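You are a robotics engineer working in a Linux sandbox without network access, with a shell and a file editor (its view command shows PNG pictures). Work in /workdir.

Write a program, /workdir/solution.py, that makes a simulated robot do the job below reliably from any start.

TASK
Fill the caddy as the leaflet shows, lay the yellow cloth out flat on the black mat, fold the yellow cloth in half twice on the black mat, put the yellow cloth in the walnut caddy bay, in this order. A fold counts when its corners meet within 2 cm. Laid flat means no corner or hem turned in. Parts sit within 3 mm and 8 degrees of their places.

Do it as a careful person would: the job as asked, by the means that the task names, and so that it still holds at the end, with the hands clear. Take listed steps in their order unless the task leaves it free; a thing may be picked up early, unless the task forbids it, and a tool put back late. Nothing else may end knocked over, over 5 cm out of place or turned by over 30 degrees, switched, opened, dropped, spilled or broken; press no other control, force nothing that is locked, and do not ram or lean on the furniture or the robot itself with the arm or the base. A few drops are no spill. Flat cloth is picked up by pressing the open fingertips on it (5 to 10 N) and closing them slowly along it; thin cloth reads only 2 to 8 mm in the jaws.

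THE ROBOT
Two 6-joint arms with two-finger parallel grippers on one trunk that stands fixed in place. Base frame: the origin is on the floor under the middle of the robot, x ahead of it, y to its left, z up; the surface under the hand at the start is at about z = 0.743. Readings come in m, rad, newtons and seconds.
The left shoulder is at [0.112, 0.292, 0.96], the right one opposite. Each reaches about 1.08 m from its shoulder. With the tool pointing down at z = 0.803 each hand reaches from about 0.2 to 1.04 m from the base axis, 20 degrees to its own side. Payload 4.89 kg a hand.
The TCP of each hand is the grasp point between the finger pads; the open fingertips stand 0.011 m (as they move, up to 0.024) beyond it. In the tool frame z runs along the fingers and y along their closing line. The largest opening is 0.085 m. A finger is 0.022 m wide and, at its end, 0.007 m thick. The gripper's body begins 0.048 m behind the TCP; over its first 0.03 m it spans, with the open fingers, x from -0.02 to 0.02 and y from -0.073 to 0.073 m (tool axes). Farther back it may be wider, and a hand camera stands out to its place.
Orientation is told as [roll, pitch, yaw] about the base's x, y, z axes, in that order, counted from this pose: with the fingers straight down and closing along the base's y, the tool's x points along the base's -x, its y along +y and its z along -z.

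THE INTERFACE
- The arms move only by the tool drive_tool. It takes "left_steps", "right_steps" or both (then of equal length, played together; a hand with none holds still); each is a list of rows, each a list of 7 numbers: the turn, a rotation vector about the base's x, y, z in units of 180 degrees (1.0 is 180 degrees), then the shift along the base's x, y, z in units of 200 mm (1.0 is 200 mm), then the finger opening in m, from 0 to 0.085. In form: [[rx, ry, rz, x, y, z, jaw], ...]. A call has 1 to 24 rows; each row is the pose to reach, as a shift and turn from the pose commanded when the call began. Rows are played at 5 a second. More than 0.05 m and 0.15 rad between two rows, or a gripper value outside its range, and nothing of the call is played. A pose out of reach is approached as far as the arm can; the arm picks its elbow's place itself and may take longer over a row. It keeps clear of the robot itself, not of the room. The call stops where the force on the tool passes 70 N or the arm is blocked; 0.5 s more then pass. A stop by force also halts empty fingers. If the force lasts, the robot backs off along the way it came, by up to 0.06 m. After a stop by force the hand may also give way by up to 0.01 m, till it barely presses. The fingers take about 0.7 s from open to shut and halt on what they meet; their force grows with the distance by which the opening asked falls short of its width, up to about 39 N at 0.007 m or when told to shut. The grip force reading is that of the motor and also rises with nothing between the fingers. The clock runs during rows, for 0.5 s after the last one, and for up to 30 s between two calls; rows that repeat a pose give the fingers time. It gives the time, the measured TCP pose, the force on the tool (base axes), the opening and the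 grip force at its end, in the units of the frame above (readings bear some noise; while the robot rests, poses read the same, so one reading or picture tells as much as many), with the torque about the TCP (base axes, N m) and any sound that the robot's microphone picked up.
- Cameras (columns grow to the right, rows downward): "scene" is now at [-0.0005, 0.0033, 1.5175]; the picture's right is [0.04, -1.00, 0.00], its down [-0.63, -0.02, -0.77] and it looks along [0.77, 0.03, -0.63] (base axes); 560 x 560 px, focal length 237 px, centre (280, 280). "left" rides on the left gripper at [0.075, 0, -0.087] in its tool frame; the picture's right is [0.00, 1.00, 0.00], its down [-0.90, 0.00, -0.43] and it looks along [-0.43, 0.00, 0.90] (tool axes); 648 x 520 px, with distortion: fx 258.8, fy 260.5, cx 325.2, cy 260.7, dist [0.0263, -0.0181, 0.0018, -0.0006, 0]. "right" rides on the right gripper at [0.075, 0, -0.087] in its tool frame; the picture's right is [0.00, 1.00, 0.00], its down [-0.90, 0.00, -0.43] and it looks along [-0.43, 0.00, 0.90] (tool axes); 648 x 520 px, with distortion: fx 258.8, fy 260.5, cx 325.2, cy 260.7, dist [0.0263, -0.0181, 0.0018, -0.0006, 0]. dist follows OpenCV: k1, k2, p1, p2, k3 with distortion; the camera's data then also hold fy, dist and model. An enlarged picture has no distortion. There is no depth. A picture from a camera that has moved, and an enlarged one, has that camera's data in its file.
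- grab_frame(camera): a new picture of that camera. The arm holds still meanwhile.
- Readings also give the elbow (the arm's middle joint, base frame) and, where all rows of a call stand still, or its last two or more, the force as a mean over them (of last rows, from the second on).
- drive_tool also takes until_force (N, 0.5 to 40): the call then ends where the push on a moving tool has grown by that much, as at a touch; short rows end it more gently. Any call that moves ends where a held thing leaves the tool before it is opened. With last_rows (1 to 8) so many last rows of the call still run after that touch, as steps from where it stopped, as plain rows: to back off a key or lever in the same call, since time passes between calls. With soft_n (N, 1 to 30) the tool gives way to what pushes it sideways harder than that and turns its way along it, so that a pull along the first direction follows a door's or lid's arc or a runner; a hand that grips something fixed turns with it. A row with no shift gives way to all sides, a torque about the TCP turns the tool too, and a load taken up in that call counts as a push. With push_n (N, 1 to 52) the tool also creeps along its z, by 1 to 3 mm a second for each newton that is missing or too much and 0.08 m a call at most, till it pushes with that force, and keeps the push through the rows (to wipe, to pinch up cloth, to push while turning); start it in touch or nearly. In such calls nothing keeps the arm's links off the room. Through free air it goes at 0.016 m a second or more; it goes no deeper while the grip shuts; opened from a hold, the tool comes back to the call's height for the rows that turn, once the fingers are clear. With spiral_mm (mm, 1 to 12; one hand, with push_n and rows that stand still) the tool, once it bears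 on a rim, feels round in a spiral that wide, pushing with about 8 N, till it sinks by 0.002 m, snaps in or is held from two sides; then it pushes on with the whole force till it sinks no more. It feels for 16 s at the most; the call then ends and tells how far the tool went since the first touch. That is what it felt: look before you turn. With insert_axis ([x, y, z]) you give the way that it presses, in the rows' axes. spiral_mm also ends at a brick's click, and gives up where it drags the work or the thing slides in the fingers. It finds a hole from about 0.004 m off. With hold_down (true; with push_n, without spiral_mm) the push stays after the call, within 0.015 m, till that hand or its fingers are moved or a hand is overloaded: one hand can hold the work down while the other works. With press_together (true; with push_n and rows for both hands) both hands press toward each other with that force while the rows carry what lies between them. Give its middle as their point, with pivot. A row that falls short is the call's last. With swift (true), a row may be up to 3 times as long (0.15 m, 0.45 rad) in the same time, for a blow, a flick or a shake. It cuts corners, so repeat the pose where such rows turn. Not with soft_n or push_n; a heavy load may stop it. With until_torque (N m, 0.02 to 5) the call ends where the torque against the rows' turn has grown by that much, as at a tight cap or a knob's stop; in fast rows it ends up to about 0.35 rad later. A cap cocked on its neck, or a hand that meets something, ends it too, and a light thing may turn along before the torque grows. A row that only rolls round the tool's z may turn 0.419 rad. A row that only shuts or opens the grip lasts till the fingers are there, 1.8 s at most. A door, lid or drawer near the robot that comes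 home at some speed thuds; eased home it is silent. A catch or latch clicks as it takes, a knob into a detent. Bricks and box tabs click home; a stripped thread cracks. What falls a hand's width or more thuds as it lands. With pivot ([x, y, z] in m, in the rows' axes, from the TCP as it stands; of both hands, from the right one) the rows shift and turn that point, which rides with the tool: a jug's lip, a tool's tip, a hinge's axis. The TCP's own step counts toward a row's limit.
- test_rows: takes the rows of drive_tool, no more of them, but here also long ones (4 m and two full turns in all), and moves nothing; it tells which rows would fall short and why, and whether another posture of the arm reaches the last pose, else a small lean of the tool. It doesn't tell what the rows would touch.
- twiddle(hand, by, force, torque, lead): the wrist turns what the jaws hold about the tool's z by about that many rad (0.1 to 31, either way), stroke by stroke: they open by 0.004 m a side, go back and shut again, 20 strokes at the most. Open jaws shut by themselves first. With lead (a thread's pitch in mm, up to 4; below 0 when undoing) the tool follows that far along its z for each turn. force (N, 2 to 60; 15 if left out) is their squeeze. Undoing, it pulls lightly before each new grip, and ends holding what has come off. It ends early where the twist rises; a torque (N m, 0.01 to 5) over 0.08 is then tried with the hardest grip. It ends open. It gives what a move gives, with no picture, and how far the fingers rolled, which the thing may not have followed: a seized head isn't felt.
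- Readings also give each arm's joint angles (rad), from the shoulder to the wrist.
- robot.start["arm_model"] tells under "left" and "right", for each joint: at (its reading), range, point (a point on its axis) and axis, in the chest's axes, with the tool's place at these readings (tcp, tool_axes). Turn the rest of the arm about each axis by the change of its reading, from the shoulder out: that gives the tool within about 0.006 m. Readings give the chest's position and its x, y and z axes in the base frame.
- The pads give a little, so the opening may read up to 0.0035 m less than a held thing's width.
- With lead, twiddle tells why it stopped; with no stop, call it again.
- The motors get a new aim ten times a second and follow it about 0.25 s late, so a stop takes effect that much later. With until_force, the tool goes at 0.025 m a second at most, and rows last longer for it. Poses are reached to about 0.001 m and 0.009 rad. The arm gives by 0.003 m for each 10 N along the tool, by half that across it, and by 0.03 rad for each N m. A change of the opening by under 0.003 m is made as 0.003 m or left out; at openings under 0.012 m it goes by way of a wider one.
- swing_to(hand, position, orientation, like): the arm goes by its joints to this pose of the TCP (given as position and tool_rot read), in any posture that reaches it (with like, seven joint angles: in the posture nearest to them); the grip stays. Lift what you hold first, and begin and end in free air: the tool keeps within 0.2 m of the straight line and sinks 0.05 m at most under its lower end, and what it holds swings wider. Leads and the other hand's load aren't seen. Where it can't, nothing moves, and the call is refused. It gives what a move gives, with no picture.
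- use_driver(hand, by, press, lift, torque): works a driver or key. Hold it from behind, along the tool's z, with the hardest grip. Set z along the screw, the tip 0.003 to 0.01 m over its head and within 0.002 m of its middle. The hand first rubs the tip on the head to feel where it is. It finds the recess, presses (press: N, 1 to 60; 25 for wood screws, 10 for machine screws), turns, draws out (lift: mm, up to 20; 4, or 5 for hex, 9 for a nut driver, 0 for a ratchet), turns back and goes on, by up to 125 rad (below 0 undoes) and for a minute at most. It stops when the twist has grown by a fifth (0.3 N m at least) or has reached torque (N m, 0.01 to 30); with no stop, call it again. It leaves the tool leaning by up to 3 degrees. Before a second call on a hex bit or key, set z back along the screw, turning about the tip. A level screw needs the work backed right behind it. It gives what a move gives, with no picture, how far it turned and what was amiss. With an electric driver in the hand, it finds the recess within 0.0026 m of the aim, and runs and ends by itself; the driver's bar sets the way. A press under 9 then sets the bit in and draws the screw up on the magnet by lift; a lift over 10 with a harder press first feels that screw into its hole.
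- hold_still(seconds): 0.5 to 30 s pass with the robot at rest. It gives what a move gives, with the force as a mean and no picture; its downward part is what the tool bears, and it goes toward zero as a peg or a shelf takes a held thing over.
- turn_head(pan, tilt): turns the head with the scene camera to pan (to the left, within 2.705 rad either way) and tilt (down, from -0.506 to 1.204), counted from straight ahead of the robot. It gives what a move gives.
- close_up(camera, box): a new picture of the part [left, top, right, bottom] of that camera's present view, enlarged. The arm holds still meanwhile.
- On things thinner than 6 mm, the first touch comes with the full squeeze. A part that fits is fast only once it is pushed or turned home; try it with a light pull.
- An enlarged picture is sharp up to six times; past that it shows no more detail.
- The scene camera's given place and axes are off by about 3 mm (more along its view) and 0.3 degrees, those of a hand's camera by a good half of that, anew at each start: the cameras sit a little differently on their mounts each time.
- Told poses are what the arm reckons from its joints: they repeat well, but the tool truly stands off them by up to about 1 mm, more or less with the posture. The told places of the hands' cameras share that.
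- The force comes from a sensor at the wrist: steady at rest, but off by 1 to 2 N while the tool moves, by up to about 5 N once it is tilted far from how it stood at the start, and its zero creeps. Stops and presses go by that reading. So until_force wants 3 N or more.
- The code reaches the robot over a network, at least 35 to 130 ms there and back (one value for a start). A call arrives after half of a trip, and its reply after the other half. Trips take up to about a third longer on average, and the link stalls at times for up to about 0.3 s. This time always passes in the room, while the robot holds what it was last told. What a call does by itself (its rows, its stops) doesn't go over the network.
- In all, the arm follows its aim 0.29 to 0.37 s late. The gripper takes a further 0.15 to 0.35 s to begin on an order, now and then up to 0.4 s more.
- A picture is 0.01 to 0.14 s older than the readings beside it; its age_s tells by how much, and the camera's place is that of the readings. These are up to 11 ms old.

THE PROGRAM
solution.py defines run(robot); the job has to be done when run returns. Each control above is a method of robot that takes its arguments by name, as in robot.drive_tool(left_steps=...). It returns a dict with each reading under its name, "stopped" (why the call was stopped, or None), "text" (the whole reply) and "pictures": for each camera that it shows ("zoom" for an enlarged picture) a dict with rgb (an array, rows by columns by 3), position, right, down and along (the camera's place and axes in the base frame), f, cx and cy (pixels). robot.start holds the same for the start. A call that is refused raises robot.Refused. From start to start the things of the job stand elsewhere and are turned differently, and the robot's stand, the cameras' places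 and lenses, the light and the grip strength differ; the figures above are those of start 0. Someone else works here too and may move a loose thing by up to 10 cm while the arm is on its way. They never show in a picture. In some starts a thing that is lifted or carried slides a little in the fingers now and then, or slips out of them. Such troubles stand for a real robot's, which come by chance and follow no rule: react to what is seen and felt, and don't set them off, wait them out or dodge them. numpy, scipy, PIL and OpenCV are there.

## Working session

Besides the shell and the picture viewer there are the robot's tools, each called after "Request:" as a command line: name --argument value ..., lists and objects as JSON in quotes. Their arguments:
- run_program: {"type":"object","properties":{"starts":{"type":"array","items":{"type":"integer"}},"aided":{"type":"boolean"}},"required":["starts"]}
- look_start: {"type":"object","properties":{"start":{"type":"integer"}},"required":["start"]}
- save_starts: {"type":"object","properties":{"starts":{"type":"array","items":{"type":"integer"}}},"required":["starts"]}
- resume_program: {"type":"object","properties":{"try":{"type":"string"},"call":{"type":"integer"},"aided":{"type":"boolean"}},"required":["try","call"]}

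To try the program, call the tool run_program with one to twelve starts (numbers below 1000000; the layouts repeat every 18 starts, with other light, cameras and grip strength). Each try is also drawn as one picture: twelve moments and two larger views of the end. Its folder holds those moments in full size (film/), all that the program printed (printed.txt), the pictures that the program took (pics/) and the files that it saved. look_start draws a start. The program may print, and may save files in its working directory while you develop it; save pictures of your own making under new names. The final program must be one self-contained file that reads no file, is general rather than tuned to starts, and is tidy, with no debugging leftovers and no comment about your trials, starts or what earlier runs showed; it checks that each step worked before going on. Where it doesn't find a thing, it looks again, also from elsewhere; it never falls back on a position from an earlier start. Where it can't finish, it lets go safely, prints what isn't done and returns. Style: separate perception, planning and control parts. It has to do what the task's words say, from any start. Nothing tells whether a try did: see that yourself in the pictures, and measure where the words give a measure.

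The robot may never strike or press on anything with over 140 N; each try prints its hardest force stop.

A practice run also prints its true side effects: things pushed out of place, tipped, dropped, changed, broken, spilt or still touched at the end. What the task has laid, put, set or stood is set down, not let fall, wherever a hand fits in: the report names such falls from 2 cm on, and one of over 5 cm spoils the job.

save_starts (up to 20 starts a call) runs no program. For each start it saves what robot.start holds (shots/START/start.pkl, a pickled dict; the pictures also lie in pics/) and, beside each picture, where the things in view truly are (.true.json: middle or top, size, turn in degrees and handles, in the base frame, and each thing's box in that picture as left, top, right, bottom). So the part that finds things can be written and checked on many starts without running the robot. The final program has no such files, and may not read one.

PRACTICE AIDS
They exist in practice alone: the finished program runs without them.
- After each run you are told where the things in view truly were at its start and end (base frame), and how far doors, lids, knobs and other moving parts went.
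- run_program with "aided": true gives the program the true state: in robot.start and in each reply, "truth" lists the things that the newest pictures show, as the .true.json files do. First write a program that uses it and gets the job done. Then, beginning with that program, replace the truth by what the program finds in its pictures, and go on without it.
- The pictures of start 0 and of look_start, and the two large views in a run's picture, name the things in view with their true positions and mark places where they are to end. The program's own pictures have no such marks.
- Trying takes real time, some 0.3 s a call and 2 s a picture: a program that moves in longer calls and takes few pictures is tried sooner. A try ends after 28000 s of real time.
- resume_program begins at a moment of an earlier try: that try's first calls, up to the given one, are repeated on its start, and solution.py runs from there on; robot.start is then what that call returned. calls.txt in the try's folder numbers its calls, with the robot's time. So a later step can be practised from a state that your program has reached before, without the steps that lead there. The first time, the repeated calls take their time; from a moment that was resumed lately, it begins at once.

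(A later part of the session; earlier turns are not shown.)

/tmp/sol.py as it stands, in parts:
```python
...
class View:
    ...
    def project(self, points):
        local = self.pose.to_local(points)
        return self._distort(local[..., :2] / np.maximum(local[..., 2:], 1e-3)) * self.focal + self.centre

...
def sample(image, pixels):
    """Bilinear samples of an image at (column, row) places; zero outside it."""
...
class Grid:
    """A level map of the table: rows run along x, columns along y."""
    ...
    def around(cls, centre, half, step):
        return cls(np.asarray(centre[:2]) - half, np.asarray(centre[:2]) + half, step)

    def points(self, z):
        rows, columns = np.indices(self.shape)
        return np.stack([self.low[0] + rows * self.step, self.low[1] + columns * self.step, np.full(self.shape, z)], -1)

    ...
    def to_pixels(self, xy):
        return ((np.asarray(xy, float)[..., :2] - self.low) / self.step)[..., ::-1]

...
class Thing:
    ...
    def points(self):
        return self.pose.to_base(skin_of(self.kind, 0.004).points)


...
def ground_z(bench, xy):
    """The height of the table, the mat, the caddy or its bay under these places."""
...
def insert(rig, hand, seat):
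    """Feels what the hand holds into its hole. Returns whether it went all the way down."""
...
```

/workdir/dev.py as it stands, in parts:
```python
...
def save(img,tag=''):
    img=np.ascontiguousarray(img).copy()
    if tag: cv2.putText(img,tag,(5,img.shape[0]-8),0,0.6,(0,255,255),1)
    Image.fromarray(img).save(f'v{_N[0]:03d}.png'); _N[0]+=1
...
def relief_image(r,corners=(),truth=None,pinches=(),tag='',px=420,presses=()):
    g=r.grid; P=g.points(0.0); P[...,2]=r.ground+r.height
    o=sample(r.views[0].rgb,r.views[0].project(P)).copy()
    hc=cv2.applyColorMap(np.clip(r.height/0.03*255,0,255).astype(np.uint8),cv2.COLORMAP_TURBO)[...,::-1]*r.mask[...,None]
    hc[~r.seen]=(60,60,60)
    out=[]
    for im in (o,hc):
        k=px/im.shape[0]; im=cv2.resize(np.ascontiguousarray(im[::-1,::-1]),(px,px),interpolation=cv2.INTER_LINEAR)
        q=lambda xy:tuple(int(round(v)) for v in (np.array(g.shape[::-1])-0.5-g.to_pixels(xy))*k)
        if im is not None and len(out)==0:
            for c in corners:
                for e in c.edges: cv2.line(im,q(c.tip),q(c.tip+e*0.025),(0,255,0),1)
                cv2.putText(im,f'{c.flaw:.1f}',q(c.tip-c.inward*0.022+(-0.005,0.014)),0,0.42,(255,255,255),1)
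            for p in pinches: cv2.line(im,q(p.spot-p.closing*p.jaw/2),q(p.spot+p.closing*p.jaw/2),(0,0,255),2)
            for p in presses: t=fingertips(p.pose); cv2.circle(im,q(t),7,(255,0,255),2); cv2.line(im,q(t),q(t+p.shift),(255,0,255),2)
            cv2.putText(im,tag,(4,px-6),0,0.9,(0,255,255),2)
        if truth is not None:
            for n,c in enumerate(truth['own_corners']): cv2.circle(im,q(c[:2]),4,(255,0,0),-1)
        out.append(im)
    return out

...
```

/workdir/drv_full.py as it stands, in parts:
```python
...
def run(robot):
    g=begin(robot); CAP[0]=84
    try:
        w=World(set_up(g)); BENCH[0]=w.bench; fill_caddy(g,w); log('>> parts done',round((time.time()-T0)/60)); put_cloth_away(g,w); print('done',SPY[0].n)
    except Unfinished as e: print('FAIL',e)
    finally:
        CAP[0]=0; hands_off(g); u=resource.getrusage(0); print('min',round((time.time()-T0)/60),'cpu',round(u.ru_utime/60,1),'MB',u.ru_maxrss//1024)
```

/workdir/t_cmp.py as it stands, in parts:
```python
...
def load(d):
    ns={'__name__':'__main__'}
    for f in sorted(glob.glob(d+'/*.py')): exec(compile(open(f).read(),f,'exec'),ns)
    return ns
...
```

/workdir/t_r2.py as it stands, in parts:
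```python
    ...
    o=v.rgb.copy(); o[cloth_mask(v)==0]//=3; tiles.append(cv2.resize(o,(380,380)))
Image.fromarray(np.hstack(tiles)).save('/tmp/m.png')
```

Request:
run_program --starts '[216,218,221,222,223,224,226,227,230,231,232,233]' --aided true

```text
start 216: the program ran to its end; ended at 2669 s after 1294 calls; force stops 0; side effects: none; picture: runs/090_start216/film.png
truly, at the start (base frame, m): table oil bottle middle [0.774, 0.377, 0.784], turned -178.0 degrees; wood soap bottle middle [0.806, 0.225, 0.78], turned -103.0 degrees; touch up pen middle [0.813, 0.435, 0.792], turned -90.0 degrees; cork block middle [0.894, 0.285, 0.763], turned 140.0 degrees; wax tin middle [0.736, 0.256, 0.758], turned 47.0 degrees; wax applicator middle [0.879, 0.463, 0.765], turned 92.0 degrees; filler stick middle [0.839, 0.501, 0.766], turned -176.0 degrees; filler stick middle [0.669, 0.337, 0.766], turned -126.0 degrees; filler stick middle [0.958, 0.379, 0.766], turned -73.0 degrees; yellow cloth middle [0.576, 0.372, 0.762], its own corners [[0.529, 0.411, 0.741], [0.563, 0.317, 0.741], [0.535, 0.358, 0.789], [0.609, 0.491, 0.741]], 20% lying open; black mat top [0.662, 0.015, 0.743], turned -90.0 degrees; walnut caddy bay top [0.601, -0.305, 0.746], turned -90.0 degrees; pen holder middle [0.747, 0.435, 0.752], turned -90.0 degrees; walnut caddy middle [0.657, -0.305, 0.757], turned -90.0 degrees
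truly, at the end (base frame, m): table oil bottle middle [0.785, -0.229, 0.802], turned -177.0 degrees; wood soap bottle middle [0.787, -0.285, 0.798], turned -60.0 degrees; touch up pen middle [0.791, -0.334, 0.802], turned -88.0 degrees; cork block middle [0.791, -0.382, 0.781], turned 90.0 degrees; wax tin middle [0.735, -0.228, 0.776], turned 46.0 degrees; wax applicator middle [0.735, -0.286, 0.783], turned 92.0 degrees; filler stick middle [0.731, -0.329, 0.784], turned -180.0 degrees; filler stick middle [0.731, -0.362, 0.784], turned -90.0 degrees; filler stick middle [0.73, -0.395, 0.784], turned 91.0 degrees; yellow cloth middle [0.655, 0.018, 0.748], its own corners [[0.517, -0.132, 0.751], [0.756, -0.12, 0.744], [0.775, 0.156, 0.756], [0.525, 0.159, 0.756]], 82% lying open; black mat top [0.662, 0.015, 0.743], turned -90.0 degrees; walnut caddy bay top [0.601, -0.305, 0.746], turned -90.0 degrees; pen holder middle [0.747, 0.435, 0.752], turned -90.0 degrees; walnut caddy middle [0.657, -0.305, 0.757], turned -90.0 degrees
FAIL wall cap
min 84 cpu 3.2 MB 538

start 218: the program ran to its end; ended at 2257 s after 1091 calls; force stops 0; side effects: none; picture: runs/090_start218/film.png
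truly, at the start (base frame, m): table oil bottle middle [0.676, 0.273, 0.784], turned 155.0 degrees; wood soap bottle middle [0.822, 0.381, 0.78], turned -14.0 degrees; touch up pen middle [0.861, 0.437, 0.792], turned -92.0 degrees; cork block middle [0.758, 0.248, 0.763], turned -162.0 degrees; wax tin middle [0.691, 0.51, 0.758], turned -178.0 degrees; wax applicator middle [0.926, 0.227, 0.765], turned 72.0 degrees; filler stick middle [0.941, 0.3, 0.766], turned -3.0 degrees; filler stick middle [0.666, 0.214, 0.766], turned 40.0 degrees; filler stick middle [0.682, 0.325, 0.766], turned 131.0 degrees; yellow cloth middle [0.586, 0.376, 0.764], its own corners [[0.539, 0.382, 0.741], [0.599, 0.285, 0.741], [0.562, 0.324, 0.795], [0.564, 0.504, 0.741]], 22% lying open; black mat top [0.712, 0.015, 0.743], turned -90.0 degrees; walnut caddy bay top [0.651, -0.305, 0.746], turned -90.0 degrees; pen holder middle [0.795, 0.44, 0.752], turned -92.0 degrees; walnut caddy middle [0.707, -0.305, 0.757], turned -90.0 degrees
truly, at the end (base frame, m): table oil bottle middle [0.835, -0.229, 0.802], turned 155.0 degrees; wood soap bottle middle [0.837, -0.286, 0.798], turned 16.0 degrees; touch up pen middle [0.841, -0.333, 0.802], turned -90.0 degrees; cork block middle [0.841, -0.381, 0.781], turned -90.0 degrees; wax tin middle [0.785, -0.229, 0.776], turned -178.0 degrees; wax applicator middle [0.784, -0.285, 0.783], turned 72.0 degrees; filler stick middle [0.78, -0.362, 0.784], turned 0.0 degrees; filler stick middle [0.78, -0.33, 0.784], turned 0.0 degrees; filler stick middle [0.78, -0.396, 0.784], turned 90.0 degrees; yellow cloth middle [0.656, 0.037, 0.745], its own corners [[0.728, 0.185, 0.744], [0.723, -0.112, 0.749], [0.719, -0.11, 0.749], [0.726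, 0.182, 0.745]], 49% lying open; black mat top [0.712, 0.015, 0.743], turned -90.0 degrees; walnut caddy bay top [0.651, -0.305, 0.746], turned -90.0 degrees; pen holder middle [0.795, 0.44, 0.752], turned -92.0 degrees
FAIL wall cap
min 84 cpu 2.2 MB 329

start 221: the program ran to its end; ended at 2288 s after 1021 calls; force stops 0; side effects: none; picture: runs/090_start221/film.png
truly, at the start (base frame, m): table oil bottle middle [0.877, 0.402, 0.784], turned 103.0 degrees; wood soap bottle middle [0.802, 0.225, 0.78], turned 101.0 degrees; touch up pen middle [0.813, 0.385, 0.792], turned -90.0 degrees; cork block middle [0.773, 0.515, 0.763], turned -38.0 degrees; wax tin middle [0.672, 0.198, 0.758], turned 164.0 degrees; wax applicator middle [0.784, 0.453, 0.765], turned 18.0 degrees; filler stick middle [0.97, 0.258, 0.766], turned -90.0 degrees; filler stick middle [0.614, 0.299, 0.766], turned -9.0 degrees; filler stick middle [0.726, 0.291, 0.766], turned 147.0 degrees; yellow cloth middle [0.53, 0.382, 0.759], its own corners [[0.479, 0.387, 0.741], [0.525, 0.284, 0.741], [0.463, 0.333, 0.741], [0.551, 0.496, 0.741]], 24% lying open; black mat top [0.662, -0.035, 0.743], turned -90.0 degrees; walnut caddy bay top [0.601, -0.355, 0.746], turned -90.0 degrees; pen holder middle [0.747, 0.385, 0.752], turned -90.0 degrees; walnut caddy middle [0.657, -0.355, 0.757], turned -90.0 degrees
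truly, at the end (base frame, m): table oil bottle middle [0.785, -0.279, 0.802], turned 103.0 degrees; wood soap bottle middle [0.787, -0.336, 0.798], turned 146.0 degrees; touch up pen middle [0.791, -0.384, 0.802], turned -90.0 degrees; cork block middle [0.791, -0.432, 0.781], turned -90.0 degrees; wax tin middle [0.735, -0.279, 0.776], turned 164.0 degrees; wax applicator middle [0.735, -0.336, 0.783], turned 18.0 degrees; filler stick middle [0.73, -0.445, 0.784], turned -90.0 degrees; filler stick middle [0.73, -0.38, 0.784], turned 0.0 degrees; filler stick middle [0.731, -0.412, 0.784], turned 180.0 degrees; yellow cloth middle [0.614, -0.095, 0.754], its own corners [[0.54, -0.251, 0.777], [0.575, -0.061, 0.743], [0.662, 0.053, 0.751], [0.705, -0.036, 0.744]], 37% lying open; black mat top [0.662, -0.035, 0.743], turned -90.0 degrees; walnut caddy bay top [0.601, -0.355, 0.746], turned -90.0 degrees; walnut caddy middle [0.657, -0.355, 0.757], turned -90.0 degrees; pen holder middle [0.747, 0.385, 0.752], turned -90.0 degrees
FAIL wall cap
min 84 cpu 2.1 MB 328

start 222: the program ran to its end; ended at 2315 s after 1085 calls; force stops 0; side effects: none; picture: runs/090_start222/film.png
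truly, at the start (base frame, m): table oil bottle middle [0.791, 0.485, 0.784], turned 80.0 degrees; wood soap bottle middle [0.807, 0.309, 0.78], turned -165.0 degrees; touch up pen middle [0.956, 0.398, 0.792], turned -90.0 degrees; cork block middle [1.002, 0.328, 0.763], turned 175.0 degrees; wax tin middle [0.697, 0.238, 0.758], turned -19.0 degrees; wax applicator middle [0.649, 0.487, 0.765], turned -101.0 degrees; filler stick middle [0.844, 0.464, 0.746], turned 6.0 degrees; filler stick middle [0.814, 0.255, 0.766], turned 158.0 degrees; filler stick middle [0.957, 0.209, 0.766], turned -39.0 degrees; yellow cloth middle [0.591, 0.372, 0.76], its own corners [[0.557, 0.365, 0.741], [0.623, 0.286, 0.741], [0.545, 0.329, 0.758], [0.639, 0.479, 0.766]], 20% lying open; black mat top [0.712, -0.035, 0.743], turned -90.0 degrees; walnut caddy bay top [0.651, -0.355, 0.746], turned -90.0 degrees; pen holder middle [0.89, 0.398, 0.752], turned -90.0 degrees; walnut caddy middle [0.707, -0.355, 0.757], turned -90.0 degrees
truly, at the end (base frame, m): table oil bottle middle [0.835, -0.279, 0.802], turned 80.0 degrees; wood soap bottle middle [0.837, -0.336, 0.798], turned -121.0 degrees; touch up pen middle [0.841, -0.383, 0.802], turned -90.0 degrees; cork block middle [0.841, -0.431, 0.781], turned -90.0 degrees; wax tin middle [0.785, -0.278, 0.776], turned -34.0 degrees; wax applicator middle [0.784, -0.335, 0.783], turned -102.0 degrees; filler stick middle [0.781, -0.445, 0.784], turned 0.0 degrees; filler stick middle [0.781, -0.38, 0.784], turned 89.0 degrees; filler stick middle [0.781, -0.412, 0.784], turned 0.0 degrees; yellow cloth middle [0.718, -0.029, 0.749], its own corners [[0.71, -0.175, 0.746], [0.721, -0.166, 0.744], [0.711, 0.115, 0.744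], [0.725, 0.108, 0.746]], 37% lying open; black mat top [0.712, -0.035, 0.743], turned -90.0 degrees; walnut caddy bay top [0.651, -0.355, 0.746], turned -90.0 degrees; walnut caddy middle [0.707, -0.355, 0.757], turned -90.0 degrees
FAIL wall cap
min 84 cpu 2.4 MB 537

start 223: the program ran to its end; ended at 846 s after 521 calls; force stops 0; side effects: none; picture: runs/090_start223/film.png
truly, at the start (base frame, m): table oil bottle middle [0.924, 0.218, 0.784], turned -105.0 degrees; wood soap bottle middle [0.758, 0.45, 0.78], turned 32.0 degrees; touch up pen middle [0.879, 0.368, 0.792], turned -95.0 degrees; cork block middle [0.705, 0.207, 0.763], turned 9.0 degrees; wax tin middle [0.801, 0.515, 0.758], turned -91.0 degrees; wax applicator middle [0.59, 0.474, 0.765], turned 46.0 degrees; filler stick middle [0.678, 0.368, 0.766], turned 109.0 degrees; filler stick middle [1.014, 0.241, 0.766], turned 129.0 degrees; filler stick middle [0.888, 0.278, 0.766], turned -31.0 degrees; yellow cloth middle [0.573, 0.309, 0.76], its own corners [[0.529, 0.317, 0.741], [0.561, 0.203, 0.741], [0.513, 0.275, 0.741], [0.644, 0.393, 0.742]], 19% lying open; black mat top [0.712, -0.035, 0.743], turned -90.0 degrees; walnut caddy bay top [0.651, -0.355, 0.746], turned -90.0 degrees; pen holder middle [0.813, 0.374, 0.752], turned -95.0 degrees; walnut caddy middle [0.707, -0.355, 0.757], turned -90.0 degrees
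truly, at the end (base frame, m): table oil bottle middle [0.835, -0.362, 0.802], turned -81.0 degrees; wood soap bottle middle [0.86, -0.413, 0.798], turned 101.0 degrees; touch up pen middle [0.883, -0.455, 0.802], turned -65.0 degrees; cork block middle [0.902, -0.499, 0.781], turned 114.0 degrees; wax tin middle [0.789, -0.382, 0.776], turned -68.0 degrees; wax applicator middle [0.812, -0.434, 0.783], turned 69.0 degrees; filler stick middle [0.682, -0.064, 0.769], turned 120.0 degrees; filler stick middle [1.014, 0.241, 0.766], turned 129.0 degrees; filler stick middle [0.746, -0.281, 0.746], turned -27.0 degrees; yellow cloth middle [0.573, 0.309, 0.76], its own corners [[0.529, 0.317, 0.741], [0.561, 0.203, 0.741], [0.513, 0.275, 0.741], [0.644, 0.393, 0.742]], 19% lying open; black mat top [0.712, -0.035, 0.743], turned -90.0 degrees; walnut caddy bay top [0.698, -0.507, 0.746], turned -66.0 degrees; walnut caddy middle [0.749, -0.484, 0.757], turned -66.0 degrees
FAIL the filler stick could not be set into its hole
min 18 cpu 1.7 MB 538

start 224: the program ran to its end; ended at 2439 s after 1113 calls; force stops 0; side effects: none; picture: runs/090_start224/film.png
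truly, at the start (base frame, m): table oil bottle middle [0.582, 0.193, 0.784], turned -130.0 degrees; wood soap bottle middle [0.822, 0.211, 0.78], turned -160.0 degrees; touch up pen middle [0.672, 0.354, 0.792], turned -78.0 degrees; cork block middle [0.798, 0.331, 0.763], turned -123.0 degrees; wax tin middle [0.746, 0.197, 0.758], turned -132.0 degrees; wax applicator middle [0.789, 0.426, 0.765], turned -138.0 degrees; filler stick middle [0.712, 0.256, 0.766], turned -99.0 degrees; filler stick middle [0.671, 0.19, 0.766], turned 4.0 degrees; filler stick middle [0.579, 0.269, 0.766], turned 42.0 degrees; yellow cloth middle [0.397, 0.36, 0.76], its own corners [[0.347, 0.349, 0.741], [0.418, 0.287, 0.741], [0.34, 0.303, 0.752], [0.419, 0.488, 0.741]], 24% lying open; black mat top [0.512, -0.035, 0.743], turned -90.0 degrees; walnut caddy bay top [0.451, -0.355, 0.746], turned -90.0 degrees; leaflet middle [0.828, -0.119, 0.873], turned -97.0 degrees; pen holder middle [0.607, 0.341, 0.752], turned -78.0 degrees; walnut caddy middle [0.507, -0.355, 0.757], turned -90.0 degrees
truly, at the end (base frame, m): table oil bottle middle [0.635, -0.279, 0.802], turned -130.0 degrees; wood soap bottle middle [0.636, -0.335, 0.798], turned -130.0 degrees; touch up pen middle [0.641, -0.383, 0.802], turned -88.0 degrees; cork block middle [0.641, -0.431, 0.781], turned -90.0 degrees; wax tin middle [0.585, -0.278, 0.776], turned -133.0 degrees; wax applicator middle [0.585, -0.335, 0.783], turned -138.0 degrees; filler stick middle [0.581, -0.445, 0.784], turned -90.0 degrees; filler stick middle [0.581, -0.379, 0.784], turned 0.0 degrees; filler stick middle [0.581, -0.412, 0.784], turned 0.0 degrees; yellow cloth middle [0.517, -0.027, 0.747], its own corners [[0.459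, -0.179, 0.744], [0.425, 0.083, 0.75], [0.626, 0.127, 0.744], [0.651, -0.158, 0.744]], 71% lying open; black mat top [0.512, -0.035, 0.743], turned -90.0 degrees; walnut caddy bay top [0.451, -0.355, 0.746], turned -90.0 degrees; walnut caddy middle [0.507, -0.355, 0.757], turned -90.0 degrees; pen holder middle [0.607, 0.341, 0.752], turned -78.0 degrees
FAIL wall cap
min 84 cpu 2.2 MB 326

start 226: the program ran to its end; ended at 1319 s after 663 calls; force stops 0; side effects: none; picture: runs/090_start226/film.png
truly, at the start (base frame, m): table oil bottle middle [0.912, 0.28, 0.784], turned 135.0 degrees; wood soap bottle middle [0.763, 0.271, 0.78], turned 10.0 degrees; touch up pen middle [0.955, 0.461, 0.792], turned -86.0 degrees; cork block middle [1.027, 0.347, 0.763], turned -23.0 degrees; wax tin middle [0.856, 0.537, 0.758], turned -50.0 degrees; wax applicator middle [0.977, 0.277, 0.765], turned 71.0 degrees; filler stick middle [0.917, 0.395, 0.766], turned 99.0 degrees; filler stick middle [0.835, 0.266, 0.766], turned -53.0 degrees; filler stick middle [0.974, 0.343, 0.766], turned -14.0 degrees; yellow cloth middle [0.684, 0.351, 0.761], its own corners [[0.639, 0.356, 0.741], [0.679, 0.261, 0.741], [0.624, 0.318, 0.77], [0.728, 0.459, 0.741]], 22% lying open; black mat top [0.812, 0.015, 0.743], turned -90.0 degrees; walnut caddy bay top [0.751, -0.305, 0.746], turned -90.0 degrees; pen holder middle [0.889, 0.457, 0.752], turned -86.0 degrees
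truly, at the end (base frame, m): table oil bottle middle [0.935, -0.229, 0.802], turned 135.0 degrees; wood soap bottle middle [0.936, -0.285, 0.798], turned 55.0 degrees; touch up pen middle [0.941, -0.333, 0.802], turned -84.0 degrees; cork block middle [0.941, -0.382, 0.781], turned -90.0 degrees; wax tin middle [0.885, -0.228, 0.776], turned -51.0 degrees; wax applicator middle [0.885, -0.286, 0.783], turned 71.0 degrees; filler stick middle [0.881, -0.329, 0.784], turned 90.0 degrees; filler stick middle [0.881, -0.362, 0.784], turned -90.0 degrees; filler stick middle [0.881, -0.395, 0.784], turned 0.0 degrees; yellow cloth middle [0.754, -0.309, 0.75], its own corners [[0.823, -0.234, 0.748], [0.822, -0.253, 0.758], [0.823, -0.236, 0.753], [0.822, -0.236, 0.75]], 25% lying open; black mat top [0.812, 0.015, 0.743], turned -90.0 degrees; walnut caddy bay top [0.751, -0.305, 0.746], turned -90.0 degrees
done 662
min 39 cpu 1.6 MB 536

start 227: the program ran to its end; ended at 2474 s after 1111 calls; force stops 0; side effects: none; picture: runs/090_start227/film.png
truly, at the start (base frame, m): table oil bottle middle [0.968, 0.359, 0.784], turned 107.0 degrees; wood soap bottle middle [0.774, 0.301, 0.78], turned 166.0 degrees; touch up pen middle [0.931, 0.43, 0.792], turned -90.0 degrees; cork block middle [0.749, 0.518, 0.763], turned -155.0 degrees; wax tin middle [0.929, 0.265, 0.758], turned -65.0 degrees; wax applicator middle [0.838, 0.349, 0.765], turned 83.0 degrees; filler stick middle [0.826, 0.492, 0.766], turned -18.0 degrees; filler stick middle [0.933, 0.554, 0.766], turned 116.0 degrees; filler stick middle [0.683, 0.216, 0.766], turned 21.0 degrees; yellow cloth middle [0.642, 0.387, 0.76], its own corners [[0.598, 0.384, 0.741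], [0.66, 0.296, 0.741], [0.58, 0.387, 0.741], [0.663, 0.489, 0.741]], 21% lying open; black mat top [0.762, 0.015, 0.743], turned -90.0 degrees; walnut caddy bay top [0.701, -0.305, 0.746], turned -90.0 degrees; walnut caddy middle [0.757, -0.305, 0.757], turned -90.0 degrees
truly, at the end (base frame, m): table oil bottle middle [0.885, -0.229, 0.802], turned 107.0 degrees; wood soap bottle middle [0.887, -0.285, 0.798], turned -149.0 degrees; touch up pen middle [0.891, -0.333, 0.802], turned -90.0 degrees; cork block middle [0.891, -0.381, 0.781], turned -90.0 degrees; wax tin middle [0.835, -0.228, 0.776], turned -66.0 degrees; wax applicator middle [0.834, -0.285, 0.783], turned 82.0 degrees; filler stick middle [0.831, -0.363, 0.784], turned 0.0 degrees; filler stick middle [0.831, -0.396, 0.784], turned 89.0 degrees; filler stick middle [0.831, -0.329, 0.784], turned 0.0 degrees; yellow cloth middle [0.772, 0.022, 0.747], its own corners [[0.605, -0.092, 0.75], [0.884, -0.131, 0.745], [0.891, 0.147, 0.745], [0.68, 0.179, 0.755]], 82% lying open; black mat top [0.762, 0.015, 0.743], turned -90.0 degrees; walnut caddy bay top [0.701, -0.305, 0.746], turned -90.0 degrees
FAIL wall cap
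min 84 cpu 2.3 MB 326

start 230: the program ran to its end; ended at 2619 s after 1274 calls; force stops 0; side effects: none; picture: runs/090_start230/film.png
truly, at the start (base frame, m): table oil bottle middle [0.891, 0.199, 0.784], turned 9.0 degrees; wood soap bottle middle [1.064, 0.201, 0.78], turned 180.0 degrees; touch up pen middle [0.829, 0.463, 0.792], turned -60.0 degrees; cork block middle [0.953, 0.202, 0.763], turned -77.0 degrees; wax tin middle [0.703, 0.201, 0.758], turned -42.0 degrees; wax applicator middle [0.817, 0.32, 0.765], turned -54.0 degrees; filler stick middle [1.047, 0.364, 0.766], turned -29.0 degrees; filler stick middle [0.914, 0.264, 0.766], turned 122.0 degrees; filler stick middle [0.698, 0.264, 0.766], turned -142.0 degrees; yellow cloth middle [0.608, 0.343, 0.761], its own corners [[0.549, 0.345, 0.741], [0.585, 0.244, 0.741], [0.55, 0.315, 0.77], [0.645, 0.446, 0.741]], 22% lying open; black mat top [0.712, -0.035, 0.743], turned -90.0 degrees; walnut caddy bay top [0.651, -0.355, 0.746], turned -90.0 degrees; pen holder middle [0.772, 0.43, 0.752], turned -60.0 degrees
truly, at the end (base frame, m): table oil bottle middle [0.836, -0.279, 0.802], turned 7.0 degrees; wood soap bottle middle [0.839, -0.335, 0.798], turned -135.0 degrees; touch up pen middle [0.842, -0.383, 0.802], turned -60.0 degrees; cork block middle [0.842, -0.431, 0.781], turned -90.0 degrees; wax tin middle [0.786, -0.278, 0.776], turned -55.0 degrees; wax applicator middle [0.786, -0.335, 0.783], turned -54.0 degrees; filler stick middle [0.782, -0.446, 0.784], turned 0.0 degrees; filler stick middle [0.782, -0.412, 0.784], turned 90.0 degrees; filler stick middle [0.782, -0.379, 0.784], turned -180.0 degrees; yellow cloth middle [0.707,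 -0.043, 0.746], its own corners [[0.855, -0.171, 0.747], [0.567, -0.179, 0.745], [0.553, 0.096, 0.744], [0.835, 0.095, 0.744]], 93% lying open; black mat top [0.712, -0.035, 0.743], turned -90.0 degrees; walnut caddy bay top [0.652, -0.355, 0.746], turned -90.0 degrees; pen holder middle [0.772, 0.43, 0.752], turned -60.0 degrees; walnut caddy middle [0.708, -0.355, 0.757], turned -90.0 degrees
FAIL wall cap
min 84 cpu 2.7 MB 539

start 231: the program ran to its end; ended at 1764 s after 868 calls; force stops 0; side effects: none; picture: runs/090_start231/film.png
truly, at the start (base frame, m): table oil bottle middle [0.912, 0.194, 0.784], turned 174.0 degrees; wood soap bottle middle [0.779, 0.294, 0.78], turned -155.0 degrees; touch up pen middle [0.849, 0.43, 0.792], turned -84.0 degrees; cork block middle [0.908, 0.359, 0.763], turned -109.0 degrees; wax tin middle [0.689, 0.214, 0.758], turned 8.0 degrees; wax applicator middle [0.856, 0.242, 0.765], turned -103.0 degrees; filler stick middle [0.766, 0.232, 0.766], turned -109.0 degrees; filler stick middle [0.579, 0.45, 0.766], turned 76.0 degrees; filler stick middle [0.794, 0.199, 0.766], turned 162.0 degrees; yellow cloth middle [0.6, 0.311, 0.76], its own corners [[0.548, 0.314, 0.741], [0.565, 0.214, 0.742], [0.535, 0.302, 0.769], [0.684, 0.386, 0.741]], 21% lying open; black mat top [0.712, -0.035, 0.743], turned -90.0 degrees; walnut caddy bay top [0.651, -0.355, 0.746], turned -90.0 degrees; walnut caddy middle [0.707, -0.355, 0.757], turned -90.0 degrees; pen holder middle [0.784, 0.423, 0.752], turned -84.0 degrees
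truly, at the end (base frame, m): table oil bottle middle [0.836, -0.279, 0.802], turned 174.0 degrees; wood soap bottle middle [0.838, -0.335, 0.798], turned -110.0 degrees; touch up pen middle [0.841, -0.384, 0.802], turned -84.0 degrees; cork block middle [0.841, -0.431, 0.781], turned -90.0 degrees; wax tin middle [0.785, -0.278, 0.776], turned 7.0 degrees; wax applicator middle [0.785, -0.335, 0.783], turned -103.0 degrees; filler stick middle [0.782, -0.379, 0.784], turned -180.0 degrees; filler stick middle [0.782, -0.412, 0.784], turned 90.0 degrees; filler stick middle [0.782, -0.446, 0.784], turned -180.0 degrees; yellow cloth middle [0.655, -0.368, 0.75], its own corners [[0.729, -0.303, 0.749], [0.724, -0.299, 0.747], [0.723, -0.302, 0.751], [0.722, -0.298, 0.751]], 25% lying open; black mat top [0.712, -0.035, 0.743], turned -90.0 degrees; walnut caddy bay top [0.651, -0.356, 0.746], turned -90.0 degrees; walnut caddy middle [0.707, -0.355, 0.757], turned -90.0 degrees; pen holder middle [0.784, 0.423, 0.752], turned -84.0 degrees
done 867
min 52 cpu 2.3 MB 538

start 232: the program ran to its end; ended at 1300 s after 687 calls; force stops 0; side effects: none; picture: runs/090_start232/film.png
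truly, at the start (base frame, m): table oil bottle middle [0.711, 0.317, 0.784], turned 44.0 degrees; wood soap bottle middle [0.924, 0.351, 0.78], turned 9.0 degrees; touch up pen middle [0.786, 0.48, 0.792], turned -88.0 degrees; cork block middle [0.877, 0.487, 0.763], turned 144.0 degrees; wax tin middle [0.856, 0.314, 0.758], turned 108.0 degrees; wax applicator middle [0.699, 0.602, 0.765], turned -133.0 degrees; filler stick middle [0.876, 0.376, 0.766], turned -110.0 degrees; filler stick middle [0.769, 0.401, 0.766], turned 152.0 degrees; filler stick middle [0.918, 0.279, 0.766], turned 96.0 degrees; yellow cloth middle [0.544, 0.49, 0.76], its own corners [[0.498, 0.485, 0.741], [0.554, 0.395, 0.741], [0.494, 0.431, 0.741], [0.583, 0.604, 0.741]], 22% lying open; black mat top [0.662, 0.065, 0.743], turned -90.0 degrees; walnut caddy bay top [0.601, -0.255, 0.746], turned -90.0 degrees; pen holder middle [0.72, 0.478, 0.752], turned -88.0 degrees; walnut caddy middle [0.657, -0.255, 0.757], turned -90.0 degrees
truly, at the end (base frame, m): table oil bottle middle [0.786, -0.18, 0.802], turned 43.0 degrees; wood soap bottle middle [0.787, -0.235, 0.798], turned 36.0 degrees; touch up pen middle [0.791, -0.284, 0.802], turned -90.0 degrees; cork block middle [0.791, -0.332, 0.781], turned 90.0 degrees; wax tin middle [0.735, -0.179, 0.776], turned 108.0 degrees; wax applicator middle [0.736, -0.235, 0.783], turned -134.0 degrees; filler stick middle [0.732, -0.28, 0.784], turned 180.0 degrees; filler stick middle [0.731, -0.345, 0.784], turned -180.0 degrees; filler stick middle [0.73, -0.313, 0.784], turned 90.0 degrees; yellow cloth middle [0.604, -0.26, 0.75], its own corners [[0.672, -0.2, 0.749], [0.676, -0.184, 0.751], [0.676, -0.184, 0.747], [0.675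, -0.202, 0.756]], 26% lying open; black mat top [0.662, 0.065, 0.743], turned -90.0 degrees; walnut caddy bay top [0.601, -0.256, 0.746], turned -90.0 degrees; pen holder middle [0.72, 0.478, 0.752], turned -88.0 degrees; walnut caddy middle [0.657, -0.256, 0.757], turned -90.0 degrees
done 686
min 39 cpu 1.5 MB 541

start 233: the program ran to its end; ended at 2424 s after 1223 calls; force stops 0; side effects: none; picture: runs/090_start233/film.png
truly, at the start (base frame, m): table oil bottle middle [0.605, 0.205, 0.784], turned -38.0 degrees; wood soap bottle middle [0.772, 0.394, 0.78], turned 43.0 degrees; touch up pen middle [0.651, 0.402, 0.792], turned -89.0 degrees; cork block middle [0.62, 0.289, 0.763], turned -120.0 degrees; wax tin middle [0.851, 0.322, 0.758], turned 60.0 degrees; wax applicator middle [0.722, 0.228, 0.765], turned -35.0 degrees; filler stick middle [0.666, 0.322, 0.766], turned 165.0 degrees; filler stick middle [0.758, 0.331, 0.766], turned 180.0 degrees; filler stick middle [0.455, 0.19, 0.766], turned -102.0 degrees; yellow cloth middle [0.385, 0.294, 0.763], its own corners [[0.335, 0.298, 0.741], [0.379, 0.196, 0.741], [0.327, 0.242, 0.749], [0.446, 0.359, 0.741]], 21% lying open; black mat top [0.512, -0.035, 0.743], turned -90.0 degrees; walnut caddy bay top [0.451, -0.355, 0.746], turned -90.0 degrees; pen holder middle [0.585, 0.4, 0.752], turned -89.0 degrees; leaflet middle [0.834, -0.127, 0.873], turned -97.0 degrees; walnut caddy middle [0.507, -0.355, 0.757], turned -90.0 degrees
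truly, at the end (base frame, m): table oil bottle middle [0.635, -0.279, 0.802], turned -38.0 degrees; wood soap bottle middle [0.637, -0.335, 0.798], turned 73.0 degrees; touch up pen middle [0.641, -0.384, 0.802], turned -90.0 degrees; cork block middle [0.641, -0.431, 0.781], turned -90.0 degrees; wax tin middle [0.585, -0.278, 0.776], turned 60.0 degrees; wax applicator middle [0.585, -0.335, 0.783], turned -35.0 degrees; filler stick middle [0.58, -0.412, 0.784], turned 180.0 degrees; filler stick middle [0.581, -0.445, 0.784], turned -180.0 degrees; filler stick middle [0.581, -0.379, 0.784], turned -90.0 degrees; yellow cloth middle [0.561, -0.032, 0.748], its own corners [[0.442, -0.178, 0.744], [0.686, -0.163, 0.744], [0.667, 0.125, 0.746], [0.445, 0.095, 0.767]], 78% lying open; black mat top [0.512, -0.035, 0.743], turned -90.0 degrees; walnut caddy bay top [0.451, -0.355, 0.746], turned -90.0 degrees; pen holder middle [0.585, 0.4, 0.752], turned -89.0 degrees; walnut caddy middle [0.507, -0.355, 0.757], turned -90.0 degrees
FAIL wall cap
min 84 cpu 2.3 MB 329
```

```bash
cd /workdir; cat > ls2.py <<'EOF'
import sys,re,glob
for d in sorted(glob.glob('runs/%s_*'%sys.argv[1])):
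    o=[]
    for l in open(d+'/log.txt'):
        if not l.startswith('>>'): continue
        l=l[3:].strip(); m=re.match(r'(\d+) (kite|pair|hem|stroke|flat|folded) ([\d.]+)',l)
        if m and m[2]=='folded':
            e=re.search(r"np.float64\([\d.]+\), ([\w.]+)\)",l); s=re.search(r'spread (\d+)',l); o.append('[F%s est %s true %s]'%(m[1],e and e[1],s and s[1]))
        elif m: o.append(('\n   ' if m[2]=='flat' else '')+m[2][0]+m[3].lstrip('0')[:4]+('#'+m[1] if m[2]=='flat' else ''))
        elif l.startswith('halved'): o.append('H')
        elif l.startswith('hem {'): o.append('w%.1f'%(float(re.search(r"'w': ([\d.]+)",l)[1])*1000))
        elif l.startswith('plough'): o.append('P%.1f'%(float(re.search(r"'w': ([\d.]+)",l)[1])*1000))
        elif l.startswith('script'): o.append('<'+re.sub(r"[{}' ]|step|stopped|None|np.float64",'',l[7:])[:60]+'>')
        elif l.startswith('parts done'): o.append('(%s)'%l[11:])
    print(d[-3:],' '.join(o))
EOF
python3 ls2.py 090
```

```text
216 (21) k.18 k.23 p.44 p.52 s.82 s.9 h.87 p.74 s.81 s.96 s.96 s.98 s1.0 
   f1.02#88 H w2.1 [F89 est 0.018 true 26] P4.5 [F90 est 0.018 true 21] p.26 <:0,:,w:[0.0,0.0021]> k.17 k.18 k.17 k.18 k.11 k.15 k.16 k.17 k.43 p.51 p.56 s.77 s.95 h.94 s.78 s1.0 h.99 s.79 s1.0 
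   f1.0#111 H w2.4 [F112 est inf true 35] [F113 est inf true 35] k.25 p.34 p.53 p.7 s.76 s.87 p.85 s.76 s.9 h.91
218 (13) k.2 k.32 k.21 k.21 k.25 k.33 p.39 p.5 s.78 s.81 s.89 h.89 s.81 s.97 h.95 s.81 s1.0 s1.01 
   f1.03#72 H w2.1 [F73 est 0.009 true 9] P7.6 [F74 est 0.021 true 22] p.26 k.13 k.09 k.13 k.21 k.26 k.38 p.45 p.74 s.79 s1.0 
   f1.02#86 H w2.1 [F87 est 0.027 true 27] k.26 k.23 k.27 p.33 p.54 s.69 s.91 h.92 s.8 s1.01 
   f1.02#98 H w2.1
221 (13) k.21 k.22 k.25 p.31 p.33 p.34 p.49 s.8 s.99 h1.0 s.82 
   f1.0#60 H w2.0 [F61 est 0.013 true 13] P4.8 [F62 est 0.019 true 19] k.26 p.26 k.29 p.33 p.27 k.41 k.42 p.47 p.29 s.82 s.89 s.95 s.99 
   f1.0#76 H w2.0 [F77 est 0.021 true 21] k.25 p.35 p.54 p.53 p.51 h.73 h.72 p.69 p.66 p.64 p.6 <:0,:inrow7(lefthand):theheldthingleftthetool;thecommandedpos> k.35 k.33 k.31 k.35
222 (17) k.18 k.33 k.29 k.23 k.16 k.28 k.45 k.26 k.26 k.32 p.26 k.41 k.27 k.22 k.3 k.46 p.52 p.52 s.76 s.93 p.87 s.79 s.87 s.9 h.9 s.8 s1.01 h1.02 s.93 s1.01 s1.02 
   f1.03#98 H w2.0 [F99 est 0.025 true 27] k.26 p.16 k.34 p.44 s.83 s.97 h.97
223 
224 (12) k.22 k.23 p.23 k.35 k.34 k.38 p.45 p.54 s.81 s.91 h.86 s.83 s.99 s1.0 
   f1.02#60 H <:3,:inrow5(lefthand):thearmwasblocked(forearmonsomethingouts> h.52 h.51 h.51 p.48 p.69 s.75 s.87 h.86 s.85 s.92 s.98 h.91 s.8 s.98 s1.0 
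   f1.0#76 H w2.0 [F77 est 0.017 true 17] P3.6 P4.0 [F78 est 0.022 true 22] p.26 k.28 p.36 p.28 p.78 s.7 s.85 s.93 s.97 
   f1.0#88 H w2.3 [F89 est 0.024 true 24] p.26 k.36 p.35 p.59 p.76
226 (15) k.2 k.27 k.25 k.41 p.51 p.64 p.78 s.78 s.95 h.95 s.76 s.94 s.99 s1.01 
   f1.01#69 H w1.9 [F70 est 0.017 true 9] P3.3 P3.3 P4.1 [F71 est 0.015 true 19]
227 (14) k.18 k.32 p.42 p.41 s.83 s.88 h.84 s.8 s.99 h1.01 s.82 
   f1.02#67 H w1.9 [F68 est 0.027 true 26] p.26 k.28 p.47 p.3 p.8 s.78 s.95 h.93 s.8 s.92 h.93 s.8 s1.0 s1.01 
   f1.01#83 H H H h.51 h.52 p.45 h.44 p.43 h.5 s.79 s1.0 
   f1.01#92 H w1.9 [F93 est 0.025 true 21] p.26 k.37 k.37 k.34 k.49 p.57 p.43 s.73
230 (15) k.2 k.29 p.49 p.5 s.79 s.98 s1.0 
   f1.0#63 H w2.0 [F64 est 0.012 true 10] P4.8 [F65 est 0.025 true 21] p.26 k.36 p.37 p.37 s.79 h.78 s.76 s.89 h.88 s.81 s.88 h.91 h.79 h.77 h.76 h.75 h.75 s.87 s.96 h.96 s.79 s.97 s.97 h.95 s.79 s1.0 h.95 s.81 s1.02 
   f1.02#95 H w2.4 [F96 est 0.01 true 30] P3.2 P2.4 P3.2 k.23 p.25 p.5 p.75 s.79 s.99 s.99 h.99 s.79 s1.0 s1.01 h1.01 s.8 s1.01 h1.01
231 (18) k.19 k.3 p.29 h.68 s.79 s.99 
   f1.03#67 H w2.0 [F68 est 0.024 true 41] k.25 k.5 p.55 p.56 p.38 p.78 s.82 s.94 s.95 s1.01 h.96 s.78 s.99 s1.02 
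   f1.01#83 H w2.0 [F84 est 0.01 true 9] P5.2 [F85 est 0.011 true 9]
232 (16) k.18 k.23 p.3 p.44 p.57 p.51 s.82 s.9 h.84 s.78 s.99 s.98 
   f1.0#74 H w2.5 [F75 est 0.01 true 7] P4.7 [F76 est 0.013 true 18]
233 (19) k.17 k.29 p.44 p.52 p.81 s.8 s.88 s.95 s.96 h.94 s.8 s1.0 
   f1.01#100 H w2.1 [F101 est 0.025 true 17] k.26 p.34 k.39 p.4 p.53 s.79 s.87 s.99 h1.0 s.82 
   f1.02#112 H w1.8 [F113 est inf true 170] [F114 est inf true 170] p.26 k.35 p.51 p.51 s.8 
   f1.0#120 H w2.1 [F121 est 0.016 true 16] P2.8 P2.4 P2.8 p.23 k.3 p.36 p.28 s.81 p.81
```

```bash
cd /workdir && cat > ls3.py <<'EOF'
import sys,re,glob,ast,numpy as np
for d in sorted(glob.glob('runs/%s_*'%sys.argv[1])):
    H=None; C=None; last=None
    for l in open(d+'/log.txt'):
        if not l.startswith('>>'): continue
        l=l[3:].strip()
        if l.startswith('halved'):
            k=ast.literal_eval(l[7:]); T=np.array(k['true']); H=k; P=''
        elif l.startswith('corner'):
            at=[int(float(x)) for x in re.search(r'array\(\[ *([-\d.]+), *([-\d.]+)',l).groups()]; C=(at,ast.literal_eval(re.search(r"'true': (\[\[.*\]\])",l)[1]))
        elif l.startswith('plough'): P+=' P%.1f'%(float(re.search(r"'w': ([\d.]+)",l)[1])*1000)
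        elif l.startswith('stack'): S=ast.literal_eval(l[6:])
        elif re.match(r'\d+ folded',l) and H:
            z=[int(x.split(',')[2]) for x in re.search(r'spread \d+: (.*) @',l)[1].split()]
            T=np.array(H['true']); t=np.array(S['true']); z=np.array(z)
            # order: left pair then right pair; neighbours in own order share a hem
            L=[i for i in range(4) if T[i,1]>0]; R=[i for i in range(4) if T[i,1]<0]
            if len(L)!=2: continue
            if not P: order=sorted(L,key=lambda i:z[i]); order+=sorted(R,key=lambda i:z[i])
            ref=t[order[0]]
            f=lambda a:'%d,%d'%tuple(a)
            s=' '.join('%-9s'%(f(t[i]-ref)+'/%d'%z[i]) for i in order)
            if not P: print(d[-3:],'%3s'%l.split()[0],'fold ',s,'| halved',' '.join(f(T[i]) for i in order),'| seen',f(C[0]),' '.join(f(C[1][i]) for i in order[:2]))
            else: print(d[-3:],'%3s'%l.split()[0],' bay ',s,P)
EOF
python3 ls3.py 080 | grep fold; python3 ls3.py 090; grep -n "corner_end =\|crease_end =" src_bak_2320/b9zz_plan_fold.py src/b9zz_plan_fold.py; grep -h "corner_end =\|crease_end =" src_bak_2320/*.py
```

```text
181  81 fold  0,0/2     6,-10/2   7,-9/3    2,0/13    | halved 131,148 130,146 133,-150 132,-143 | seen 143,142 134,141 141,131
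181  82 fold  0,0/4     -22,24/4  -16,20/4  -34,33/15 | halved 131,148 130,146 133,-150 132,-143 | seen 143,142 134,141 141,131
183  75 fold  0,0/1     1,-2/2    -1,2/2    4,-7/9    | halved 132,150 133,148 132,-149 133,-148 | seen 135,144 134,144 135,141
183  76 fold  0,0/4     -28,30/7  -36,24/15 -38,35/15 | halved 132,150 133,148 133,-148 132,-149 | seen 135,144 134,144 135,141
183  86 fold  0,0/1     0,-2/5    -12,2/2   1,-4/17   | halved 131,149 131,149 126,-141 133,-149 | seen 133,144 131,142 132,140
184  67 fold  0,0/1     -3,-1/2   -7,-6/3   0,-6/8    | halved 132,150 130,150 127,-135 134,-147 | seen 135,146 135,144 132,143
184  68 fold  0,0/4     7,-9/4    -21,-1/7  -15,-6/11 | halved 130,150 132,150 127,-135 134,-147 | seen 135,146 132,143 135,144
188  64 fold  0,0/1     0,-12/6   -131,-148/9 -11,6/16  | halved 133,148 132,140 134,-143 131,-150 | seen 133,144 133,144 133,131
188  65 fold  0,0/1     0,-12/6   -131,-148/9 -11,5/16  | halved 133,148 132,140 134,-143 131,-150 | seen 133,144 133,144 133,131
190  74 fold  0,0/1     -4,-5/2   1,-4/4    -6,4/5    | halved 134,150 131,146 133,-149 130,-147 | seen 134,142 135,143 131,138
190  75 fold  0,0/4     11,-17/4  2,1/4     4,-3/6    | halved 131,146 134,150 130,-147 133,-149 | seen 134,142 131,138 135,143
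192  76 fold  0,0/1     1,-5/2    -5,4/10   6,-25/19  | halved 133,144 130,145 132,-152 134,-152 | seen 136,142 134,139 133,134
192  77 fold  0,0/1     1,-5/2    -6,5/10   7,-24/19  | halved 133,144 130,145 132,-152 134,-152 | seen 136,142 134,139 133,134
197  63 fold  0,0/1     2,-2/1    7,-2/1    12,-14/3  | halved 131,147 132,146 132,-151 135,-144 | seen 136,146 132,145 133,142
216  89 fold  0,0/1     -2,6/1    -15,21/1  -5,11/8   | halved 131,149 134,147 126,-146 133,-152 | seen 144,137 141,129 140,135
216  90  bay  0,0/4     -2,5/4    -7,4/5    4,-14/9    P4.5
216 112 fold  0,0/7     1,2/8     -5,22/5   -1,-13/20 | halved 127,143 128,143 131,-149 133,-149 | seen 136,143 128,135 131,137
216 113 fold  0,0/7     1,2/8     -6,22/5   -1,-13/20 | halved 127,143 128,143 131,-149 133,-149 | seen 136,143 128,135 131,137
218  73 fold  0,0/2     -1,-1/5   -7,-5/3   -1,-2/8   | halved 133,148 130,146 131,-147 134,-150 | seen 135,144 133,142 131,140
218  74  bay  0,0/4     -1,0/10   -6,-22/6  -3,-20/11  P7.6
218  87 fold  0,0/1     -6,-4/2   -14,21/8  -9,14/12  | halved 133,148 124,139 131,-145 131,-149 | seen 138,142 137,140 129,131
221  61 fold  0,0/2     -1,-2/3   -4,11/3   2,3/9     | halved 135,146 133,148 131,-150 134,-151 | seen 135,141 135,141 134,139
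221  62  bay  0,0/6     0,0/7     0,1/8     3,-18/9    P4.8
221  77 fold  0,0/1     0,-1/2    -11,16/5  -10,11/5  | halved 134,147 132,151 133,-146 134,-148 | seen 134,144 134,145 133,144
222  99 fold  0,0/1     -5,-12/2  -15,13/6  -7,-1/18  | halved 131,147 125,137 128,-149 132,-149 | seen 135,143 133,141 129,127
224  77 fold  0,0/1     2,-4/2    4,-10/2   -2,6/7    | halved 131,145 134,142 134,-144 131,-152 | seen 134,146 132,142 134,137
224  78  bay  0,0/4     2,-3/5    1,-20/6   -2,1/9     P3.6 P4.0
224  89 fold  0,0/7     3,-4/7    -13,14/6  -6,1/6    | halved 126,151 127,149 131,-145 127,-141 | seen 132,146 129,144 130,139
226  70 fold  0,0/1     -1,-3/2   -3,6/7    0,-3/14   | halved 132,150 129,150 134,-146 133,-148 | seen 136,144 135,145 133,142
226  71  bay  0,0/5     -1,-2/7   0,-2/10   -1,-19/15  P3.3 P3.3 P4.1
227  68 fold  0,0/1     0,-3/1    -14,19/2  -8,7/8    | halved 133,149 131,150 131,-149 134,-146 | seen 136,144 135,144 135,140
227  93 fold  0,0/1     1,0/6     -15,13/2  -7,4/9    | halved 131,146 129,153 128,-144 132,-145 | seen 135,145 132,144 132,143
230  64 fold  0,0/1     0,-1/2    -7,6/1    -1,0/2    | halved 131,150 132,149 128,-146 131,-148 | seen 134,143 134,143 133,142
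230  65  bay  0,0/4     1,-1/5    -2,-4/6   7,-20/4    P4.8
230  96 fold  0,0/1     -1,-6/2   -29,-9/3  -7,-2/18  | halved 132,148 130,144 113,-134 131,-151 | seen 136,141 136,140 135,133
231  68 fold  0,0/1     2,-4/2    -12,14/6  1,-25/12  | halved 131,149 132,146 132,-150 121,-132 | seen 137,141 135,139 137,134
231  84 fold  0,0/1     3,1/2     -2,-2/4   -4,6/5    | halved 133,144 133,150 130,-144 129,-146 | seen 138,141 135,137 137,137
231  85  bay  0,0/4     5,-4/6    -1,-3/8   -2,1/8     P5.2
232  75 fold  0,0/1     3,-3/1    -4,-3/2   1,-5/11   | halved 130,147 133,147 130,-142 134,-148 | seen 136,140 133,138 136,139
232  76  bay  0,0/8     0,0/4     -3,-16/6  0,-18/13   P4.7
233 101 fold  0,0/1     -1,-3/4   -1,-6/6   -10,8/14  | halved 133,150 132,150 133,-146 133,-144 | seen 135,146 134,146 135,142
233 113 fold  0,0/1     0,-5/2    -7,3/6    -100,-137/12 | halved 133,146 132,143 131,-154 132,-152 | seen 134,144 134,143 134,137
233 114 fold  0,0/1     0,-5/2    -7,3/6    -100,-137/12 | halved 133,146 132,143 131,-154 132,-152 | seen 134,144 134,143 134,137
233 121 fold  0,0/1     -2,-5/8   -12,7/7   -8,-3/15  | halved 133,147 130,144 129,-147 132,-151 | seen 134,142 134,142 132,135
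src_bak_2320/b9zz_plan_fold.py:91:    crease_end = CREASE_GRIP * (1, 0) + corners[0] - (HALVED[0, 0], 0.042)
src_bak_2320/b9zz_plan_fold.py:92:    corner_end = corners[0] + (CORNER_GRIP[0] + 0.004, -0.04)
src/b9zz_plan_fold.py:102:    crease_end = CREASE_GRIP * (1, 0) + corners[0] - (HALVED[0, 0], 0.04)
src/b9zz_plan_fold.py:103:    corner_end = corners[0] + (CORNER_GRIP[0], -0.034)
    crease_end = CREASE_GRIP * (1, 0) + corners[0] - (HALVED[0, 0], 0.042)
    corner_end = corners[0] + (CORNER_GRIP[0] + 0.004, -0.04)
```

```bash
cd /workdir && cat > mf.py <<'EOF'
import sys; sys.path.insert(0,'/workdir')
from dev import *
def tile(run,k,px=300):
    views,c,half,bench,cl=pickle.load(open(glob.glob(f'runs/{run}/n{k:03d}_folded.pkl')[0],'rb'))
    C=np.array(cl['own_corners']); mid=np.array(cl['centre'])[:2]
    g=Grid.around(mid,0.105,0.0007); P=g.points(0.0); P[...,2]=ground_z(bench,mid)+0.006
    im=np.ascontiguousarray(sample(views[0].rgb,views[0].project(P))[::-1,::-1])
    im=np.clip((im.astype(float)-60)*1.35+30,0,255).astype(np.uint8)
    for i in np.argsort(C[:,2]):
        q=tuple(int(round(v)) for v in (np.array(g.shape[::-1])-0.5-g.to_pixels(C[i,:2]))); cv2.circle(im,q,2,(255,0,0) if C[i,2]<C[:,2].max() else (0,0,255),-1)
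    cv2.putText(im,f'{run[-3:]}#{k}',(4,16),0,0.55,(0,255,255),1); return im
a=[x.split(':') for x in sys.argv[2:]]
T=[tile(sys.argv[1]+'_start'+s,int(k)) for s,k in a]; n=(len(T)+1)//2; T+=[T[0]*0]*(2*n-len(T))
Image.fromarray(np.vstack([np.hstack(T[:n]),np.hstack(T[n:])])).save('/tmp/m.png')
EOF
python3 mf.py 090 216:89 218:87 227:68 221:77 231:68 221:62 230:65 232:76 226:71 218:74
```

```text
(no output)
```

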